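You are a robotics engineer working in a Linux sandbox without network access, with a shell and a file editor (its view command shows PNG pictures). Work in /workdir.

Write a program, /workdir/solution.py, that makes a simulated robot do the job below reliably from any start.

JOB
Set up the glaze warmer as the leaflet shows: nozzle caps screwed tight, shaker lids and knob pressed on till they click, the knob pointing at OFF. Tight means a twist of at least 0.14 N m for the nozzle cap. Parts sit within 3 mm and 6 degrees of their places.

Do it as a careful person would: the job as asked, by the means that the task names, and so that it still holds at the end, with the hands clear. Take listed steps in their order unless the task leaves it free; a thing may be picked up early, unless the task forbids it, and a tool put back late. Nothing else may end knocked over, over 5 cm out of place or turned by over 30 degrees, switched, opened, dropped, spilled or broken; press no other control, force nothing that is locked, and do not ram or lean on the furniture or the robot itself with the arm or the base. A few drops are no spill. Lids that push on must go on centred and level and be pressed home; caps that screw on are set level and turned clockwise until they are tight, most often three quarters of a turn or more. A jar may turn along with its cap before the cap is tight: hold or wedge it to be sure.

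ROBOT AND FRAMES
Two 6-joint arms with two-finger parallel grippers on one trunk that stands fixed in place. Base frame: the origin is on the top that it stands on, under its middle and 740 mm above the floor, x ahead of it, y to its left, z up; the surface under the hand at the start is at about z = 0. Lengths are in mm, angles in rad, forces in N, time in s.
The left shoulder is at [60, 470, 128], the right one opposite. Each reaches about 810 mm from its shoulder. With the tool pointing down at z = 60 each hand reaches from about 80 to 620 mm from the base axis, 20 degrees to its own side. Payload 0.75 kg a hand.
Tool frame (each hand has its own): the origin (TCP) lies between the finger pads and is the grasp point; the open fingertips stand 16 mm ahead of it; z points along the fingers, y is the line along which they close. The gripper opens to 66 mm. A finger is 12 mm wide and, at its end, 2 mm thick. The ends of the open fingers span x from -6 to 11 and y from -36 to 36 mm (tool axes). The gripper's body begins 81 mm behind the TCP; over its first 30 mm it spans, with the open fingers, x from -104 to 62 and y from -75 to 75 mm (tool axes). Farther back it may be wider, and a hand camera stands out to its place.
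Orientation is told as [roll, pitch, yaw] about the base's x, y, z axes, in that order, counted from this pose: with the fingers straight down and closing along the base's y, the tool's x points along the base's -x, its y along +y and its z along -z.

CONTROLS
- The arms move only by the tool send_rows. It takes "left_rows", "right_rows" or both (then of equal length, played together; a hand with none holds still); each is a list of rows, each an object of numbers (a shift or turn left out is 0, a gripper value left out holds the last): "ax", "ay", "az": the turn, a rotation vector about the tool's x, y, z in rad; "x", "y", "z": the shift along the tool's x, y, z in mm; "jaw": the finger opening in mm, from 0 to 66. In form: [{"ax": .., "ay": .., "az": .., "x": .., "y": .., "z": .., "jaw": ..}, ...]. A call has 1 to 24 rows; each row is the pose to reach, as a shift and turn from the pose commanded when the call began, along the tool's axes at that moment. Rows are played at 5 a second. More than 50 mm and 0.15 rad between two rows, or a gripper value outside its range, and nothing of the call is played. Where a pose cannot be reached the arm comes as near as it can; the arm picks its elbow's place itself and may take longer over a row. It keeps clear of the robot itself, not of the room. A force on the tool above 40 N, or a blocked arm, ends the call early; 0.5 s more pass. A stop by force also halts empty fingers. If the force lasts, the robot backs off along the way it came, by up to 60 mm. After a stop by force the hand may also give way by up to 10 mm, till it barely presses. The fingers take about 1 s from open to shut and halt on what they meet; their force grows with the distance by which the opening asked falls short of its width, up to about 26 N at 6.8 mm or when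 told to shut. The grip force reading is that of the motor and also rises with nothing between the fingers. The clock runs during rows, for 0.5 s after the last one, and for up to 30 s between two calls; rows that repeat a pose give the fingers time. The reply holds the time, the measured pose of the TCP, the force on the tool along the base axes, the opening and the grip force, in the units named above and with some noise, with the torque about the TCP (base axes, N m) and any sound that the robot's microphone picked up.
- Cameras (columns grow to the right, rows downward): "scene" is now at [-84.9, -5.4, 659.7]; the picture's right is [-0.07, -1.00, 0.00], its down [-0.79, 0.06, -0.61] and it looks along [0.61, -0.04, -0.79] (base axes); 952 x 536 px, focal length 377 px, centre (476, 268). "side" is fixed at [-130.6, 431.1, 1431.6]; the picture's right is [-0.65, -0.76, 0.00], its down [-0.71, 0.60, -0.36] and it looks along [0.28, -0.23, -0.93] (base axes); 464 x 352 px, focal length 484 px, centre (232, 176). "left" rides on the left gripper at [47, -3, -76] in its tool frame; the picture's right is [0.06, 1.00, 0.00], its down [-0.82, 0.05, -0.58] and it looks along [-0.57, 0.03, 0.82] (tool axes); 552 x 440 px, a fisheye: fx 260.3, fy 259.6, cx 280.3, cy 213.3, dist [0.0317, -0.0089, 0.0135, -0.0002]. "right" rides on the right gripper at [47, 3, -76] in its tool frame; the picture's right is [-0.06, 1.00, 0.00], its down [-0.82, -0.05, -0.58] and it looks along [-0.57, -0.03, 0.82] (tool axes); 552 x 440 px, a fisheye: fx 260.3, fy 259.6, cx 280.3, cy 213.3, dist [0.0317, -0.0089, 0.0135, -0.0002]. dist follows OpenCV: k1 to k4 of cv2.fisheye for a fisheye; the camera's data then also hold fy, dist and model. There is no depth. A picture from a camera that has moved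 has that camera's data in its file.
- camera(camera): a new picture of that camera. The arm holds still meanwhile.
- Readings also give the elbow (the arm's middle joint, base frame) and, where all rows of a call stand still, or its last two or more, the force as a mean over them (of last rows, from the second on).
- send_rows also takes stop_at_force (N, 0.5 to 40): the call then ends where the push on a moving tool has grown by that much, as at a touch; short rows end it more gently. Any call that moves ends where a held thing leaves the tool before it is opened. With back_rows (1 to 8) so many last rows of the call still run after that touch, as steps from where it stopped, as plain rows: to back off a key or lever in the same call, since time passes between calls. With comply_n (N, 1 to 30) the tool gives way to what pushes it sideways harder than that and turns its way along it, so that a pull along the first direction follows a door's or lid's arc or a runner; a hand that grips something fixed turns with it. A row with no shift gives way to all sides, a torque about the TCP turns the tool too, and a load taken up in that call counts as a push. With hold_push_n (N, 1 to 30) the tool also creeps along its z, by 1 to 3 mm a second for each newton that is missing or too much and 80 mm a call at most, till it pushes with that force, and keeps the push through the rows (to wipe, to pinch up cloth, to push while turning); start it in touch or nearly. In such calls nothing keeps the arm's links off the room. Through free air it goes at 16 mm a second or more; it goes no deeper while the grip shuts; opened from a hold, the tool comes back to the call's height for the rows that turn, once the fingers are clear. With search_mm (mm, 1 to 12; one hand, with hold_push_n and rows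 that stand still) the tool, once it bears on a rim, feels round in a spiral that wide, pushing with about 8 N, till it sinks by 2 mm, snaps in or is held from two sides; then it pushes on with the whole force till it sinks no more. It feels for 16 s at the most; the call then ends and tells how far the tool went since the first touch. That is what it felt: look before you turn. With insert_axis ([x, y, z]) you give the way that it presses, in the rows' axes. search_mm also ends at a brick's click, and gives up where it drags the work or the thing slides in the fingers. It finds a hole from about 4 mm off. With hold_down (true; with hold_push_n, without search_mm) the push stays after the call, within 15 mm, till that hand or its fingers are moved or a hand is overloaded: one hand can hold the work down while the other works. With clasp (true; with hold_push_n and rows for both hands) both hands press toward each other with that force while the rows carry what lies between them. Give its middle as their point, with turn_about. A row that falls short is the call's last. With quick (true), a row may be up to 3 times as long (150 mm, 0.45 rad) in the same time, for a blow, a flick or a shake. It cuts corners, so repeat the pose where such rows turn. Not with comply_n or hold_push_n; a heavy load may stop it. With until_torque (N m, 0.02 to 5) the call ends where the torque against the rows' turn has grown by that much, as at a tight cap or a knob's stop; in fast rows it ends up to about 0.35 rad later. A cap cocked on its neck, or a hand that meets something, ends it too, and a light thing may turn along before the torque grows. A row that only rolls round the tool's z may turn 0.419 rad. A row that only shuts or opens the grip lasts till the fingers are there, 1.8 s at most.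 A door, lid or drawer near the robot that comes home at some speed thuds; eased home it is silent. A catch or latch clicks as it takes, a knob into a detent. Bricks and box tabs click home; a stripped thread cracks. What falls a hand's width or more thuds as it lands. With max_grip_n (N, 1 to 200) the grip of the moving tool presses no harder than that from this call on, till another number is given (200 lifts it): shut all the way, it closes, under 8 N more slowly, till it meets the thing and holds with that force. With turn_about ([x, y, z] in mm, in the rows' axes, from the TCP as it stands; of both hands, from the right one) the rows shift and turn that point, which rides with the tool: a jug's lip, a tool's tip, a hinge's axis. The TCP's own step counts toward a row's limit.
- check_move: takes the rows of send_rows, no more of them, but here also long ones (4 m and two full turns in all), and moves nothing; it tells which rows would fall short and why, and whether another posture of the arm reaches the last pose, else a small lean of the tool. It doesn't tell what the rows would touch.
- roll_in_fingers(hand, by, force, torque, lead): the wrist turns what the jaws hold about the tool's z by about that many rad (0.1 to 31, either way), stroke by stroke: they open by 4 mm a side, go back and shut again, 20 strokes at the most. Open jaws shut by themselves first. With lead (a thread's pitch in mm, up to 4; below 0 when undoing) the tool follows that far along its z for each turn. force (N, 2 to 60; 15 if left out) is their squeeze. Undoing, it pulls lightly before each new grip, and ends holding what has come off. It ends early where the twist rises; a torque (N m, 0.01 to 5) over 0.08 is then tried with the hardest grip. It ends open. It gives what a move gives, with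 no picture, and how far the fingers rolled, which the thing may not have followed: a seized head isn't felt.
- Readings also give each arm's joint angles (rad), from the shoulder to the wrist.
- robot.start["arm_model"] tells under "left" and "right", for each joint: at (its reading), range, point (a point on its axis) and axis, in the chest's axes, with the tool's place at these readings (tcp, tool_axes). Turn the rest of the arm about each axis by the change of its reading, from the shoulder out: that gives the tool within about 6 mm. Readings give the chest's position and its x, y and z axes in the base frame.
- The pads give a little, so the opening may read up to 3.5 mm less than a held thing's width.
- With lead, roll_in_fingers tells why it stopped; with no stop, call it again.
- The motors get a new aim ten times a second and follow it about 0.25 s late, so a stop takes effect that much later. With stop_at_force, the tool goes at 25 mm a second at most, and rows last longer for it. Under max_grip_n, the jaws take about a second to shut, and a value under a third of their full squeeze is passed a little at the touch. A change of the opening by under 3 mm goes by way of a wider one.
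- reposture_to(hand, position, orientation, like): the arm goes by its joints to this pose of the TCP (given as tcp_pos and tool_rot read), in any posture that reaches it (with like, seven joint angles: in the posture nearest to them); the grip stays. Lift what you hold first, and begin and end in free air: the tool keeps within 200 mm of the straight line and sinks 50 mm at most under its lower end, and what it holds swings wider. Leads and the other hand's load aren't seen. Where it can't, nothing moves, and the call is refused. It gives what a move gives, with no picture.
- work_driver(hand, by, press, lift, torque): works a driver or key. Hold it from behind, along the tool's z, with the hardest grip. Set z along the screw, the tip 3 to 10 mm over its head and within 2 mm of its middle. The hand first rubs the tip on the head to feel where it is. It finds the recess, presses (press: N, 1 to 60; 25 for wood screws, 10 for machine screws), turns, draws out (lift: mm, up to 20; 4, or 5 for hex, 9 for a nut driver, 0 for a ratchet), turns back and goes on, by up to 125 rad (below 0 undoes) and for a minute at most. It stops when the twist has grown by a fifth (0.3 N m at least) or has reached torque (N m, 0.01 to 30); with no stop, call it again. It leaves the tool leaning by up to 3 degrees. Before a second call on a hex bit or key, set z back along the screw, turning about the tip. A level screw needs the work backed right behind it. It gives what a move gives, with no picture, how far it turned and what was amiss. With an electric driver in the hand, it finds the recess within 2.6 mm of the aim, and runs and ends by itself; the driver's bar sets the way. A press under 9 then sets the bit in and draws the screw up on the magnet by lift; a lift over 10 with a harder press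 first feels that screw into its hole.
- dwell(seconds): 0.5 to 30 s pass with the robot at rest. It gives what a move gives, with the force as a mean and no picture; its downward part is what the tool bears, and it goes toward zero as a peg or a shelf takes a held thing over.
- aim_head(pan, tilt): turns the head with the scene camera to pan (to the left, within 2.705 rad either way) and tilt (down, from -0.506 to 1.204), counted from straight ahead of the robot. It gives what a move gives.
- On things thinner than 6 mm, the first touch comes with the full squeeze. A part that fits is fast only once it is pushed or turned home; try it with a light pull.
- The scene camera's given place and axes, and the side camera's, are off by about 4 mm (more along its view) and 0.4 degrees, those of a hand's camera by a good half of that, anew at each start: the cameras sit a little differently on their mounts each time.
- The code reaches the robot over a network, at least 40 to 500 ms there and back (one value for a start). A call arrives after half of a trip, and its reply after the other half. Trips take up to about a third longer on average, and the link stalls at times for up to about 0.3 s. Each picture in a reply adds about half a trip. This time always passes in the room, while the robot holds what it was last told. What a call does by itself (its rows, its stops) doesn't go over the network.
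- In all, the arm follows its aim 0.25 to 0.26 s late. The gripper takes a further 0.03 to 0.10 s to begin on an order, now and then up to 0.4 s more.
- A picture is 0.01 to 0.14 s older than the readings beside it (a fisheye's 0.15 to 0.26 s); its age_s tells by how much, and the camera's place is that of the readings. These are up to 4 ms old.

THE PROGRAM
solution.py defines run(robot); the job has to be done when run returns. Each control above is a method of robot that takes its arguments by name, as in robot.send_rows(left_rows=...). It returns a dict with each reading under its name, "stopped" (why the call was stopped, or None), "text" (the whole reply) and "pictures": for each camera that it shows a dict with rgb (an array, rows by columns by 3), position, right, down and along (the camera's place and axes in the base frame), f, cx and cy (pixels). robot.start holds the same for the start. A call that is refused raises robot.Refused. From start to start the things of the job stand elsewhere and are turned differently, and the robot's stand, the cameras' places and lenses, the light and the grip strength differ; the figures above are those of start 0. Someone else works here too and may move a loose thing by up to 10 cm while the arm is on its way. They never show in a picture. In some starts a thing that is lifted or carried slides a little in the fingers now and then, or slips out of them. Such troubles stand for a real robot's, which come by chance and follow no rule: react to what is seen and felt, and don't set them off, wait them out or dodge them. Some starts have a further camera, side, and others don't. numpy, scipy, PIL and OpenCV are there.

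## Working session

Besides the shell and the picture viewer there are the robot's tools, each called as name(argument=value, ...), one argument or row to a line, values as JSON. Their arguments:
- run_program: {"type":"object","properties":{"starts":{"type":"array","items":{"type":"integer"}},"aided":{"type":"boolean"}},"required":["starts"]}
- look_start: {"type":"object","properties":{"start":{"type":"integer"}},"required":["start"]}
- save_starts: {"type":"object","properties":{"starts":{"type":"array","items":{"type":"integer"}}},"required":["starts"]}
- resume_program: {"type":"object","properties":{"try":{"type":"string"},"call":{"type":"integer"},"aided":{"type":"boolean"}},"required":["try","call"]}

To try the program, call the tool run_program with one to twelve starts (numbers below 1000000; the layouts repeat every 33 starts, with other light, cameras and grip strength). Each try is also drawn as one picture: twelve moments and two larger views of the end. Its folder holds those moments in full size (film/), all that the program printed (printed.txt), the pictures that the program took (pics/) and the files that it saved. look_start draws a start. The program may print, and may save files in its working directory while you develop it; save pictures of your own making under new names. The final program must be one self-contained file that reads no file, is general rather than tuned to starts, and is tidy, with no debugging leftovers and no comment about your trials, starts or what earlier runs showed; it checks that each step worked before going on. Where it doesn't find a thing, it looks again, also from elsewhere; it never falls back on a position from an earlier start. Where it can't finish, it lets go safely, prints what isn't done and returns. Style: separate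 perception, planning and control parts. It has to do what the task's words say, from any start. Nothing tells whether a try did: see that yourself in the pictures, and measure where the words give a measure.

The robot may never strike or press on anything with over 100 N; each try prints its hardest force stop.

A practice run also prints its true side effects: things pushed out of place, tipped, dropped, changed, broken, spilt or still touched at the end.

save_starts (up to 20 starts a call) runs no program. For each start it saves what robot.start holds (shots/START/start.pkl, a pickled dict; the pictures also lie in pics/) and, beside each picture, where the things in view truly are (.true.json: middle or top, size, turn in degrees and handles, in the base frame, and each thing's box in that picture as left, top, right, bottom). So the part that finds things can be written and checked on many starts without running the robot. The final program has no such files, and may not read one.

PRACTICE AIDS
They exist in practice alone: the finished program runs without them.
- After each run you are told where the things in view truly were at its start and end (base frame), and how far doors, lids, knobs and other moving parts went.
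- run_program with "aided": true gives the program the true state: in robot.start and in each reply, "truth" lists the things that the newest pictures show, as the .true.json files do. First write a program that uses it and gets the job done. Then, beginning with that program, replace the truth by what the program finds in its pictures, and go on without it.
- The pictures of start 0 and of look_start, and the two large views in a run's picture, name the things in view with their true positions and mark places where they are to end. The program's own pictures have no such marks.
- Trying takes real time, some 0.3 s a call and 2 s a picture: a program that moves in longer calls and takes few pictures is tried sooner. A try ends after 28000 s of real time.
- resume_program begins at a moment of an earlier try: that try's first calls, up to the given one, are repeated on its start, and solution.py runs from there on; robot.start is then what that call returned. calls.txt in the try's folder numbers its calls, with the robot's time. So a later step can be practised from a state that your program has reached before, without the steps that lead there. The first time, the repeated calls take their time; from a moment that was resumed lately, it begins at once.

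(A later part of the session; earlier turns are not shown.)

```bash
cd /workdir; wc -l src/*.py; cat src/g_plan.py
```

```text
   295 src/a_geometry.py
    54 src/b_colours.py
   221 src/b_models.py
   278 src/c_picture.py
   194 src/d_world.py
   345 src/e_search.py
   187 src/f_eyes.py
   254 src/g_plan.py
   142 src/h_control.py
   222 src/i_job.py
  2192 total


# ======================================================================================
# Planning: clearance, grips, stop-overs and routes
# ======================================================================================

class Cloud:
    """Points on a moving shape, in clusters so that far ones can be skipped."""

    def __init__(self, points, count):
        seeds = farthest_apart(points, count)
        groups = [points[cdist(points, seeds).argmin(1) == k] for k in range(len(seeds))]
        self.points = np.array([np.resize(group, (max(map(len, groups)), 3)) for group in groups], np.float32)
        self.middles = (self.points.min(1) + self.points.max(1)) / 2
        self.radii = length(self.points - self.middles[:, None]).max(1)


@functools.cache
def finger_cloud(gap):
    tip, root = FINGER_SOLIDS
    points = np.r_[tip.corners, tip.points[tip.points[:, 2] > -36], farthest_apart(root.points, 30)] + Y * gap / 2
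    return Cloud(np.r_[points, points * [1, -1, 1]], 12)


@functools.cache
def load_cloud(kind):
    return Cloud(kind.outside, 6)


GRIPPER_CLOUD = Cloud(np.vstack([box_points(box, 17) for box in GRIPPER_BOXES]), 24)
FAR = 25.0


class Room:
    """Tells how far one arm and its load keep from everything else, up to FAR."""

    def __init__(self, world, hand, without=()):
        self.hand, other = hand, world.other(hand)
        self.obstacles = [(world.warmer.pose, box) for box in ROOM_BOUNDS]
        self.obstacles += [(thing.pose, box) for thing in (world.warmer, world.leaflet, *world.standing())
                           if thing not in without for box in thing.kind.bounds]
        self.obstacles += [(other.tool, (*box, 0)) for box in (*GRIPPER_BOXES, (-28, 28, -58, 58, -82, 16))]
        self.obstacles += [(pose(position=middle), (-radius, radius) * 3 + (radius,))
                           for middle, radius in zip(other.link_balls(other.joints)[8:], other.LINK_RADII[8:])]
        posts = sorted(ROBOT_POSTS, key=lambda post: post[1] * hand.chain.shoulder[1])
        self.obstacles += [(np.eye(4), (x - r, x + r, y - r, y + r, 0, top, r)) for x, y, r, top in posts]
        self.own_foot = sum(post[1] * hand.chain.shoulder[1] > 0 for post in posts)

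    def gaps(self, cloud, poses):
        """The distance of a cloud from each obstacle (columns) for each pose (rows)."""
        result = np.full((len(poses), len(self.obstacles)), FAR)
        middles = carry(poses, cloud.middles)
        for column, (frame, box) in enumerate(self.obstacles):
            back = inverse(frame)
            rows, groups = np.nonzero(box_distance(carry(back, middles), box) < cloud.radii + FAR)
            if len(rows):
                points = carry((back @ poses[rows]).astype(np.float32), cloud.points[groups])
                np.minimum.at(result[:, column], rows, box_distance(points, np.float32(box)).min(1))
        return result

    def body_gap(self, tools, joints):
        """The least distance of the gripper's body and of the arm, for each pose."""
        balls = self.hand.link_balls(joints)
        links = [(box_distance(carry(inverse(frame), balls), box) - self.hand.LINK_RADII).min(1)
                 for frame, box in self.obstacles[:-self.own_foot]]
        return np.minimum(np.min(links, axis=0), self.gaps(GRIPPER_CLOUD, tools).min(1))

    def least_gap(self, joints, opening):
        """The least distance of the whole arm and its load, for each posture."""
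        hand, tools = self.hand, self.hand.tool_at(joints)
        least = np.minimum(self.body_gap(tools, joints), self.gaps(finger_cloud(round(opening)), tools).min(1))
        return np.minimum(least, self.gaps(load_cloud(hand.load.kind), tools @ hand.hold).min(1)) if hand.load else least


def within_reach(hand, tool, pivot=PINCH):
    """Joint angles for a tool pose; where it is out of reach, the tool leans outward about `pivot`."""
    point = carry(tool, pivot)
    sideways = unit(cross(point - hand.chain.shoulder, Z))
    leans = turn(np.outer(np.linspace(0, 1, 40) ** 1.6 * 1.2, sideways))
    joints = hand.joints_for(pose(leans, point - leans @ point) @ tool)
    if abs(joints[0, 5]) > 2.5:
        joints[:, 5] = joints[0, 5] + wrapped(joints[:, 5] - joints[0, 5])
    slack = hand.chain.slack(joints * [1, 1, 1, 1, 1, 0])
    return np.clip(joints[np.minimum(slack, 0).argmax()], hand.chain.LOW, hand.chain.HIGH)


def straight(hand, start, end, pivot=PINCH):
    """Postures that take the tool from one pose to another, with `pivot` on a straight line."""
    start, end = (tool @ pose(position=pivot) for tool in (start, end))
    twist = twist_between(start, end)
    count = int(max(length(twist[3:]) / 12, length(twist[:3]) / 0.15)) + 1
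    path = np.array([within_reach(hand, twisted(start, twist * k / count) @ pose(position=-pivot), pivot)
                     for k in range(count + 1)])
    path[:, 5] = np.clip(np.unwrap(path[:, 5]), hand.chain.LOW[5], hand.chain.HIGH[5])
    return path


def finely(path, step=0.04):
    return np.vstack([path[:1]] + [np.linspace(a, b, int(abs((b - a) * [1, 1, 1, 0.6, 0.6, 0.3]).max() / step) + 2)[1:]
                                   for a, b in zip(path, path[1:])])


def route(world, hand, goal, opening):
    """A path of postures to the goal that keeps as low as is safe, and by how much it lacks clearance."""
    room, ends = Room(world, hand), np.array([hand.joints, goal])
    tools, best = hand.tool_at(ends), (None, np.inf)
    at_ends = room.least_gap(ends, opening)
    rises = [straight(hand, tool, shifted(tool, Z * max(340 - tool[2, 3], 1))) for tool in tools]
    for rise, end in zip(rises, ends):
        rise[:, 5] = np.clip(rise[:, 5] - rise[0, 5] + end[5], hand.chain.LOW[5], hand.chain.HIGH[5])
        rise[0] = end
    for tucked, height in itertools.product((False, True), range(int(tools[:, 2, 3].min()), 370, 30)):
        up, down = (rise[:1 + max(int((height - tool[2, 3]) / 12), 0)] for rise, tool in zip(rises, tools))
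        detour = [np.r_[q[0], TUCKED, (up[-1, 5] + down[-1, 5]) / 2] for q in (up[-1], down[-1]) if tucked]
        path = finely(np.array([*up, *detour, *down[::-1]]))
        places = hand.chain.forward(path)[:, :3, 3]
        wanted = np.min([gap - 3 + 0.3 * np.maximum(length(places - place) - 10, 0)
                         for gap, place in zip(at_ends, places[[0, -1]])], axis=0)
        lack = (np.minimum(wanted, 20) - room.least_gap(path, opening)).max()
        if lack < best[1] - 1:
            best = path, lack
        if best[1] <= 0:
            break
    return best


TUCKED = [-0.75, 1.9, 0, 1.75]


@dataclass(eq=False)
class Stop:
    """A pose at which a part is taken or left.  It is let go in the pose `arrival` if that differs,
    and comes straight down over the last `depth`."""
    pose: np.ndarray
    arrival: np.ndarray = None
    depth: float = 6.0
    cost: float = 0.0
    strictness: float = 1.0


@dataclass(eq=False)
class Transfer:
    """One hand takes a part with the tool at `grip` in the part's frame and leaves it at `stop` with
    the tool at `release`."""
    hand: Hand
    grip: np.ndarray
    width: float
    stop: Stop
    release: np.ndarray
    cost: float


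class Planner:
    """Finds the cheapest way of getting a part to its seat, if need be by setting it down on the way
    to stand it up or to pass it to the other hand."""
    STOP_COST = 9.0

    def __init__(self, world, part):
        self.world, self.part, self.kind = world, part, part.kind
        self.rooms = [Room(world, hand, without=[part]) for hand in world.hands]
        self.grips = self.kind.spins[:, None] @ np.array([grip.pose for grip in self.kind.grips])
        self.widths = np.array([grip.width for grip in self.kind.grips])

    def grip_costs(self, room, stops, taking):
        """The cost of each grip at each stop, indexed by stop, spin and grip."""
        hand = room.hand
        places = np.array([stop.pose if taking or stop.arrival is None else stop.arrival for stop in stops])
        tools = places[:, None, None] @ self.grips
        costs = np.full(tools.shape[:3], np.inf)
        index = np.array(np.nonzero((tools[..., 2, 2] < -0.45) & (abs(tools[..., 2, 1]) < 0.55)))
        index = index[:, hand.chain.slack(hand.chain.solve(tools[tuple(index)])) > -0.4]
        tools = tools[tuple(index)]
        if not len(tools):
            return costs
        depth, strictness = np.array([(stop.depth, stop.strictness) for stop in stops])[index[0]].T
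        joints, above = hand.joints_for(tools, 1), hand.joints_for(shifted(tools, np.outer(depth + 4, Z)), 1)
        slack = np.minimum(hand.chain.slack(joints), hand.chain.slack(above))
        keep = (slack > 0.02) & (abs(joints[:, 5]) < 2.7)
        index, tools, joints, slack, strictness = index[:, keep], tools[keep], joints[keep], slack[keep], strictness[keep]
        lean, camera_low = np.arccos(-tools[:, 2, 2].clip(-1, 1)), np.maximum(-tools[:, 2, 0], 0)
        total = strictness * ((lean / 0.6) ** 2 + camera_low ** 2) + (tools[:, 2, 1] / 0.25) ** 2 \
            + 4 * np.maximum(1 - slack / 0.35, 0) ** 2 + 0.05 * joints[:, 5] ** 2 + 0.3 * joints[:, 3] ** 2
        total += crowding(room.body_gap(tools, joints) - 2, 14)
        for width in np.unique(self.widths):
            same = np.flatnonzero((self.widths[index[2]] == width) & np.isfinite(total))
            total[same] += crowding(room.gaps(finger_cloud(round(width + 9)), tools[same]), 8).sum(1)
        costs[tuple(index)] = total
        return costs + [grip.cost / 2 for grip in self.kind.grips]

    def spots(self, count):
        """Level places with room all round, spread over the table, with a cost for each."""
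        places = lattice(np.arange(110, 520, 20), np.arange(-520, 521, 20), [0])
        rim = (self.kind.radius * 0.6 + 14) * about(2, np.arange(8) * np.pi / 4)[:, 0]
        ground = self.world.ground(places[:, None] + rim)
        places[:, 2] = ground[:, 0]
        places = places[(np.ptp(ground, axis=1) == 0) & (ground[:, 0] <= BOARD_TOP)]
        free = np.min([box_distance(carry(inverse(frame), places * [1, 1, 0] + 15 * Z), box)
                       for frame, box in self.rooms[0].obstacles if frame is not self.world.warmer.pose or box[5] > BOARD_TOP], axis=0)
        free -= self.kind.radius * 0.6
        spots = []
        while len(spots) < count and free.max() > 22:
            best = (np.minimum(free, 60) - 0.04 * abs(places[:, 1])).argmax()
            spots.append((places[best], 3 * max(1 - free[best] / 60, 0)))
            free[length(places - places[best]) < 75] = -1e3
        return spots

    def stopovers(self, thorough):
        """Poses in which the part can be set down on the way: upright, and if `thorough` also lying."""
        kind, stops = self.kind, []
        for place, cost in self.spots(14):
            for rest in kind.rests[:2 if thorough and not kind.squat else 1]:
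                turns = 8 if rest[2, 2] < 0.99 else max(12 // kind.folds, 1)
                for rotation in about(2, np.arange(turns) * np.pi / (4 if rest[2, 2] < 0.99 else 6)) @ rest:
                    stops.append(Stop(self.world.lowered(kind, pose(rotation, place - rotation @ kind.centre)), cost=cost))
            if thorough and kind.squat:
                for upright, axis in itertools.product(stops[-turns::2], about(2, np.arange(6) * np.pi / 3)[:, 0]):
                    arrival = self.world.lowered(kind, turned_about(upright.pose, axis * 28 * DEG, place))
                    stops.append(Stop(upright.pose, arrival, cost=cost + 2))
        return stops

    def transfer(self, goal):
        """The first transfer of the best sequence, or None if there is none."""
        best = None
        for depth in range(3):
            if best is None or best.cost > depth * self.STOP_COST + 3:
                stops = self.stopovers(thorough=depth > 1) if depth else []
                best = self._cheapest([Stop(squared(self.part)), *stops, goal]) or best
        return best

    def _cheapest(self, stops):
        taking = np.array([self.grip_costs(room, stops[:-1], True) for room in self.rooms])
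        leaving = np.array([self.grip_costs(room, stops[1:], False) for room in self.rooms])
        legs = taking.min(2)[:, :, None] + leaving.min(2)[:, None]
        tolls = np.array([stop.cost + self.STOP_COST for stop in stops[1:-1]] + [0])
        onward = np.r_[np.full(len(stops) - 2, np.inf), 0]
        for _ in range(2):
            onward[:-1] = (legs.min((0, 3)) + tolls + onward).min(1)[1:]
        totals = legs[:, 0] + (tolls + onward)[:, None]
        if not np.isfinite(totals.min()):
            return None
        side, target, grip = np.unravel_index(totals.argmin(), totals.shape)
        stop = stops[target + 1]
        taken = stops[0].pose @ self.grips[taking[side, 0, :, grip].argmin(), grip]
        left = (stop.pose if stop.arrival is None else stop.arrival) @ self.grips[leaving[side, target, :, grip].argmin(), grip]
        return Transfer(self.world.hands[side], inverse(self.part.pose) @ taken, self.widths[grip], stop, left, totals.min())


def crowding(gaps, comfortable):
    return np.where(gaps > 0.3, 4 * np.maximum(1 - gaps / comfortable, 0) ** 2, np.inf)


def squared(part):
    """A part's pose; a round one is spun about its axis till its y axis is level."""
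    return part.pose @ pose(about(2, heading(-part.pose[2]))) if part.kind.folds == ROUND else part.pose
```

```bash
cd /workdir; cat src/h_control.py; cat src/i_job.py
```

```text
# ======================================================================================
# Control: moving an arm
# ======================================================================================

class Setback(Exception):
    """Something didn't go as planned; the step is taken up again from what can be seen."""


class Friction:
    """How far each joint's command has to lead for the joint to move: a sag, plus or minus a dead
    zone.  A small Kalman filter per joint follows both."""
    WIDTHS = np.array([3, 20, 10, 5, 7, 6]) * 1e-3

    def __init__(self):
        self.state = np.c_[np.zeros(6), self.WIDTHS]
        self.covariance = (0.3 * self.WIDTHS[:, None, None]) ** 2 * np.eye(2)

    def lead(self, directions):
        return self.state[:, 0] + directions * self.state[:, 1]

    def forget(self, share):
        self.covariance += share * (0.25 * self.WIDTHS[:, None, None]) ** 2 * np.diag([0.4, 1])

    def observe(self, joint, direction, lead):
        row = np.array([1, direction])
        gain = self.covariance[joint] @ row / (row @ self.covariance[joint] @ row + 0.0006 ** 2)
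        self.state[joint] += gain * np.clip(lead - row @ self.state[joint], -self.WIDTHS[joint], self.WIDTHS[joint])
        self.state[joint, 1] = np.clip(self.state[joint, 1], 0, 2 * self.WIDTHS[joint])
        self.covariance[joint] -= np.outer(gain, row @ self.covariance[joint])


class Arm:
    """Drives one hand along paths of joint angles, making up for the friction of its joints."""

    def __init__(self, drives, hand):
        self.drives, self.hand, self.chain = drives, hand, hand.chain
        self.friction = Friction()
        self.command = hand.joints.copy()

    def _paced(self, path, speed):
        """Postures along a path, one for each row: gently away, at `speed` mm a row, and gently in."""
        path = finely(np.vstack([self.hand.joints, path]), 0.01)
        tools = self.chain.forward(path)
        twists = np.array([twist_between(a, b) for a, b in zip(tools, tools[1:])])
        steps = np.maximum(length(twists[:, 3:]), 310 * length(twists[:, :3])) + 1e-6
        covered = np.cumsum(steps) - steps / 2
        times = np.r_[0, np.cumsum(steps / np.minimum(speed, 6 + 0.8 * np.minimum(covered, steps.sum() - covered)))]
        rows = np.linspace(0, times[-1], int(np.ceil(times[-1])) + 1)
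        return np.array([np.interp(rows, times, angles) for angles in path.T]).T

    def leading(self, postures):
        """The commands under which the joints pass through these postures, starting from the first."""
        commands, command, last = [], self.command, postures[0]
        for posture in postures[1:]:
            moving = abs(posture - last) > 0.0005
            command = np.where(moving, posture + self.friction.lead(np.sign(posture - last)), command)
            last = np.where(moving, posture, last)
            commands.append(command)
        return commands

    def send(self, commands, jaw=None, **options):
        """Plays joint commands as rows, with further rows between those that lie too far apart."""
        origin = last = self.chain.forward(self.command)
        rows = []
        for command in np.clip(commands, self.chain.LOW - 0.03, self.chain.HIGH + 0.02):
            step = twist_between(last, self.chain.forward(command))
            count = int(max(length(step[3:]) / 48.5, length(step[:3]) / 0.146)) + 1
            rows += list(np.linspace(rows[-1] if rows else self.command, command, count + 1)[1:])
            last = self.chain.forward(command)
        for batch in np.array_split(np.array(rows), -(-len(rows) // 24)):
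            moves = inverse(origin) @ self.chain.forward(batch)
            values = [np.r_[move[:3, 3], turn_vector(move[:3, :3]), [jaw] if jaw is not None else []] for move in moves]
            self.command, origin = batch[-1], self.chain.forward(batch[-1])
            named = [dict(zip(("x", "y", "z", "ax", "ay", "az", "jaw"), row.tolist())) for row in values]
            reply = self.drives.call("send_rows", **{f"{self.hand.name}_rows": named}, **options)
            if reply["stopped"]:
                break
        return reply

    def move(self, path, speed=44, jaw=None, free=True):
        """Follows a path of postures.  In `free` air the friction is learnt from how the joints end."""
        start, postures = self.hand.joints, self._paced(path, speed)
        commands = self.leading(postures)
        reply = self.send(commands + commands[-1:], jaw)
        if reply["stopped"]:
            raise Setback(reply["stopped"])
        self.friction.forget(0.02 + min(2 * length((postures[-1] - start)[1:5]), 1))
        for joint in range(6) if free else ():
            moved = np.flatnonzero(abs(postures[-1, joint] - postures[:, joint]) > 0.0005)
            if len(moved) and (abs(self.hand.joints - start)[joint] > 0.002 or np.ptp(postures[:, joint]) > 0.05):
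                direction = np.sign(postures[-1, joint] - postures[moved[-1], joint])
                leg = np.flatnonzero(np.diff(postures[:, joint]) * direction < -0.0005)
                turning_point = postures[leg[-1] + 1 if len(leg) else 0, joint]
                if not len(leg) or abs(postures[-1, joint] - turning_point) > 0.6 * Friction.WIDTHS[joint]:
                    self.friction.observe(joint, direction, (self.command - self.hand.joints)[joint])
        #D note('  mv', self.hand.name[0], len(postures), 'dq', (postures[-1]-start)*1e3, 'miss', (self.hand.joints-postures[-1])*1e3, 'lead', (self.command-self.hand.joints)*1e3)
        return reply

    def settle(self, tool, pivot, tolerance, turn_tolerance=0.8 * DEG, tries=4):
        """Brings the point `pivot` of the tool to its place in small steps, mostly with the wrist,
        whose joints stick least."""
        hand, wanted = self.hand, self.hand.tool_at(within_reach(self.hand, tool, pivot)) @ pose(position=pivot)
        weights = 1 / np.r_[[turn_tolerance] * 3, np.broadcast_to(tolerance, 3)]
        for _ in range(tries):
            here = hand.tool @ pose(position=pivot)
            miss = twist_between(here, wanted) * weights
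            if abs(miss).max() < 1:
                return
            rows = self.chain.jacobian(hand.joints, here[:3, 3]) * weights[:, None]
            stuck = np.sign(self.command - hand.joints - self.friction.state[:, 0])
            choices = []
            for used in itertools.product((1, 0), repeat=6):
                step = np.linalg.solve((rows * used).T @ (rows * used) + np.eye(6) / 0.05 ** 2, (rows * used).T @ miss)
                slop = np.multiply(used, 0.0004 + 0.06 * Friction.WIDTHS * (step * stuck < 0))
                choices.append((np.sum((rows @ step - miss) ** 2) + np.sum((rows * slop) ** 2), step))
            step = min(choices, key=lambda choice: choice[0])[1]
            if abs(step).max() < 0.0006:
                return
            self.move([hand.joints + step])

    def grip(self, gap, **options):
        reply = self.send([self.command] * 2, gap, **options)
        self.friction.forget(0.5)
        return reply


class Drives:
    """Passes calls on to the robot and keeps the hands' readings up to date."""

    def __init__(self, robot, world):
        self.robot, self.world = robot, world
        self.arms = {hand: Arm(self, hand) for hand in world.hands}

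    def call(self, name, **arguments):
        reply = getattr(self.robot, name)(**arguments)
        for hand, arm in self.arms.items():
            hand.read(reply)
            if reply["stopped"]:
                arm.command = hand.joints.copy()
        return reply


# ======================================================================================
# The job
# ======================================================================================

PARKED = np.array([0.0, -0.45, 1.55, 0.0, 1.75, 0.0])


@dataclass(eq=False)
class Seat:
    """Where a part belongs: at `offset` in its host's frame, which it enters `depth` higher up."""
    label: str
    kind: Kind
    host: Thing
    offset: np.ndarray
    depth: float
    part: Thing = None

    @property
    def pose(self):
        entry = self.host.pose @ shifted(self.offset, self.depth * Z)
        return pose(about(2, heading(entry[:3, 0])), entry[:3, 3] - self.depth * Z)

    def miss(self, place):
        """The twist that takes a part from this pose into the seat."""
        return twist_between(place, nearest_spin(self.kind, self.pose, place))


def seats_of(world):
    """The seats in the leaflet's order."""
    part = {thing.kind: thing for thing in world.parts}
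    warmer, plate = world.warmer, part[PLATE]
    return [
        Seat("water insert", INSERT, warmer, pose(about(2, -np.pi / 2), (42, 0, 34)), 56),
        Seat("well plate", PLATE, part[INSERT], pose(position=(0, 0, 55)), 8),
        Seat("thermometer", THERMOMETER, plate, pose(position=(89, 0, -39)), 42),
        *[Seat(kind.name, kind, plate, pose(position=(x, 0, -52)), 55) for kind, x in zip(BOTTLES, (-75, -15, 45))],
        *[Seat(f"cap of the {kind.name}", CAP, part[kind], pose(position=(0, 0, 106)), 12) for kind in BOTTLES],
        *[Seat(kind.name, kind, warmer, pose(position=(-53, y, DECK_TOP)), 11.5) for kind, y in zip(SHAKERS, (98, 38, -22))],
        *[Seat(f"lid of the {kind.name}", LID, part[kind], pose(position=(0, 0, 52)), 8) for kind in SHAKERS],
        Seat("heat knob", KNOB, warmer, pose(about(2, np.pi), (-44, -92, 45)), 10)]


class Job:
    def __init__(self, robot):
        self.world = World(robot.start)
        self.eyes, self.drives = Eyes(robot, self.world), Drives(robot, self.world)
        self.seats = seats_of(self.world)

    # ---- getting about

    def travel(self, hand, joints, jaw=None):
        path, lack = route(self.world, hand, joints, max(hand.gap, jaw or 0))
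        #D note(' route', hand.name, 'lack %.1f' % lack, 'top %.0f' % hand.chain.forward(path)[:, 2, 3].max())
        self.drives.arms[hand].move(path, jaw=jaw)

    def slide(self, hand, tool, **options):
        return self.drives.arms[hand].move(straight(hand, hand.tool, tool)[1:], **options)

    def park(self, hand):
        if abs(hand.joints - PARKED).max() > 0.1:
            self.travel(hand, PARKED, FULL_GAP)

    def viewpoint(self, hand, target, distance, lean=0.3):
        """The posture in which a hand's camera has the target well above the fingertips."""
        rotation = about(2, heading(target - hand.chain.shoulder)) @ about(1, -lean) @ DOWN
        sight = hand.mount[:3, 3] + distance * unit([-0.2, 0, 1])
        return within_reach(hand, pose(rotation, target - rotation @ sight), sight)

    def survey(self):
        world = self.world
        for hand, arm in self.drives.arms.items():
            arm.move([np.r_[hand.joints[0], PARKED[1:5], hand.joints[5]], PARKED], jaw=FULL_GAP)
        self.drives.call("aim_head", pan=0.0, tilt=1.02)
        pictures = [self.eyes.overview()]
        for hand in world.hands:
            side = -hand.chain.sense
            targets = [carry(world.warmer.pose, point) for point in ((-60, 140 * side, 0), (140, 170 * side, 0), (170, 400 * side, 0))]
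            for target in targets + [np.array([210, 380 * side, 0])]:
                self.drives.arms[hand].move([self.viewpoint(hand, target, 330)])
                pictures.append(self.eyes.look(hand, calibrate=target is targets[0]))
            self.drives.arms[hand].move([PARKED])
        self.eyes.search(pictures, world.parts)
        #D for p in world.parts: note('found', p.kind.name, p.known, p.centre, '%.0f' % (tilt_of(p.pose)/DEG))

    # ---- taking and leaving parts

    def take(self, part, transfer):
        hand, arm, planned = transfer.hand, self.drives.arms[transfer.hand], part.pose
        room = Room(self.world, hand, without=[part])
        openings = [min(transfer.width + extra, FULL_GAP) for extra in (22, 16, 12, 9)]
        opening = min(openings, key=lambda gap: crowding(np.maximum(room.gaps(
            finger_cloud(round(gap)), (planned @ transfer.grip)[None]), 0.5), 8).sum() - 0.1 * gap)
        self.park(self.world.other(hand))
        self.travel(hand, within_reach(hand, planned @ transfer.grip @ pose(position=(0, 0, -65))), opening)
        for short in (6, 0):
            self.eyes.look(hand, [part])
            change = twist_between(planned, nearest_spin(part.kind, part.pose, planned))
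            if not part.known or length(change[:3]) > 20 * DEG or length(change[3:]) > 15:
                raise Setback(f"the {part.kind.name} is no longer where it was")
            part.pose = twisted(planned, change)
            self.slide(hand, part.pose @ transfer.grip @ pose(position=(0, 0, -short)), speed=20)
        arm.settle(part.pose @ transfer.grip, PINCH, 1.0, 1.5 * DEG, tries=2)
        #D note(' close', twist_between(np.eye(4), inverse(hand.tool) @ part.pose @ transfer.grip)/UN)
        arm.grip(0)
        #D note(' gap', hand.gap, transfer.width)
        if abs(hand.gap + 1.5 - transfer.width) > 4:
            raise Setback(f"the fingers missed the {part.kind.name}")
        hand.load, hand.hold, part.seated = part, inverse(transfer.grip), False
        self.slide(hand, shifted(hand.tool, 18 * Z), speed=15)
        self.watch_load(hand)

    def watch_load(self, hand, focus=()):
        self.eyes.look(hand, focus)
        if hand.load.support < 0.3:
            raise Setback(f"the {hand.load.kind.name} is no longer in the fingers")

    def bring(self, transfer, height):
        """Carries the load to some height above where it is to be left, and returns that pose."""
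        hand, stop = transfer.hand, transfer.stop
        place = nearest_spin(hand.load.kind, stop.pose if stop.arrival is None else stop.arrival, transfer.release @ hand.hold)
        self.travel(hand, within_reach(hand, shifted(place, height * Z) @ inverse(hand.hold), hand.hold[:3, 3]))
        return place

    def let_go(self, hand, place):
        """Opens the fingers, draws them back, and expects the load at `place`."""
        part = hand.load
        self.drives.arms[hand].grip(min(hand.gap + 11, FULL_GAP))
        hand.load, part.pose = None, place
        self.slide(hand, hand.tool @ pose(position=(0, 0, -55)), speed=20)

    def set_down(self, transfer):
        hand, part = transfer.hand, transfer.hand.load
        place = self.bring(transfer, 15)
        self.watch_load(hand)
        self.slide(hand, shifted(place, -1.5 * Z) @ inverse(hand.hold), speed=8, free=False)
        self.let_go(hand, self.world.nearest_rest(part.kind, hand.tool @ hand.hold))
        part.doubt = spread([0.1 * DEG, 0.1 * DEG, 3 * DEG], [3, 3, 0.15])
        self.eyes.look(hand, [part])

    def aim(self, hand, seat, like, height, offset):
        """Holds the load still `height` above the seat, shifted by `offset`, by what the camera sees."""
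        for attempt in range(5):
            self.watch_load(hand, [seat.host] if seat.host.seated else [])
            target = shifted(nearest_spin(seat.kind, seat.pose, like), offset + height * Z)
            miss = twist_between(hand.tool @ hand.hold, target)
            #D note(' aim', miss/UN)
            if length(miss[3:5]) < 0.45 and abs(miss[5]) < 1.5 and length(miss[:3]) * seat.kind.radius < 0.8:
                return
            tool = target @ inverse(hand.hold)
            if length(miss[3:]) > 4:
                self.slide(hand, tool, speed=10)
            self.drives.arms[hand].settle(tool, hand.hold[:3, 3], [0.3, 0.3, 1.0], 0.45 / seat.kind.radius)

    def mount(self, seat, transfer):
        hand, part = transfer.hand, transfer.hand.load
        like = self.bring(transfer, seat.depth + (38 if seat.kind is PLATE else 18))
        for attempt in range(7):
            self.aim(hand, seat, like, seat.depth + 3, about(2, 2.4 * attempt)[0] * 0.6 * np.sqrt(attempt))
            target = shifted(hand.tool, -9 * Z)
            self.slide(hand, target, speed=4, free=False)
            #D note(' peck', twist_between(target, hand.tool)/UN, 'miss', seat.miss(hand.tool @ hand.hold)/UN)
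            #D self.watch_load(hand); note(' seen', seat.miss(hand.tool @ hand.hold)/UN)
            if hand.tool[2, 3] - target[2, 3] < 3 or seat.kind.squat:
                break
            self.slide(hand, shifted(target, 9 * Z), speed=8, free=False)
        else:
            raise Setback(f"the {part.kind.name} doesn't go in")
        self.slide(hand, shifted(hand.tool, (seat.miss(hand.tool @ hand.hold)[5] - 2) * Z), speed=8, free=False)
        #D self.watch_load(hand); note(' down', seat.miss(hand.tool @ hand.hold)/UN)
        #D experiment(self, hand, seat)
        self.let_go(hand, seat.pose)
        part.seated, part.doubt = True, spread(1.5 * DEG, 1.5)
        self.eyes.look(hand, [part])
        #D note(' SEATED', seat.label, seat.miss(part.pose)/UN)
        seat.part = part

    def fill(self, seat):
        while seat.part is None:
            parts = [part for part in self.world.parts if part.kind is seat.kind and not part.seated]
            if not any(part.known for part in parts):
                for hand in self.world.hands:
                    self.park(hand)
                self.eyes.search([self.eyes.overview()], parts)
            part = max(parts, key=lambda part: (part.known, part.centre[1]))
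            if not part.known:
                raise Setback(f"the {part.kind.name} isn't to be seen")
            goal = Stop(seat.pose, depth=seat.depth, strictness=30 if seat.kind is CAP else 1 if seat.kind is THERMOMETER else 4)
            transfer = Planner(self.world, part).transfer(goal)
            if transfer is None:
                raise Setback(f"no way to bring the {part.kind.name}")
            #D note('PLAN', seat.label, transfer.hand.name, 'final' if transfer.stop is goal else transfer.stop.pose[:3, 3], 'cost %.1f' % transfer.cost, 'lean %.0f %.0f' % (180-tilt_of(part.pose @ transfer.grip)/DEG, 180-tilt_of(transfer.release)/DEG), part.centre)
            self.take(part, transfer)
            if transfer.stop is goal:
                self.mount(seat, transfer)
            else:
                self.set_down(transfer)

    def recover(self):
        for hand in self.world.hands:
            if hand.load:
                hand.load.known = False
                self.let_go(hand, hand.tool @ hand.hold)

    def run(self):
        self.survey()
        for seat in self.seats:
            #D if not wanted(seat): continue
            for _ in range(3):
                try:
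                    self.fill(seat)
                    break
                except Setback as setback:
                    print(setback)
                    self.recover()
        for hand in self.world.hands:
            self.park(hand)


def run(robot):
    Job(robot).run()
```

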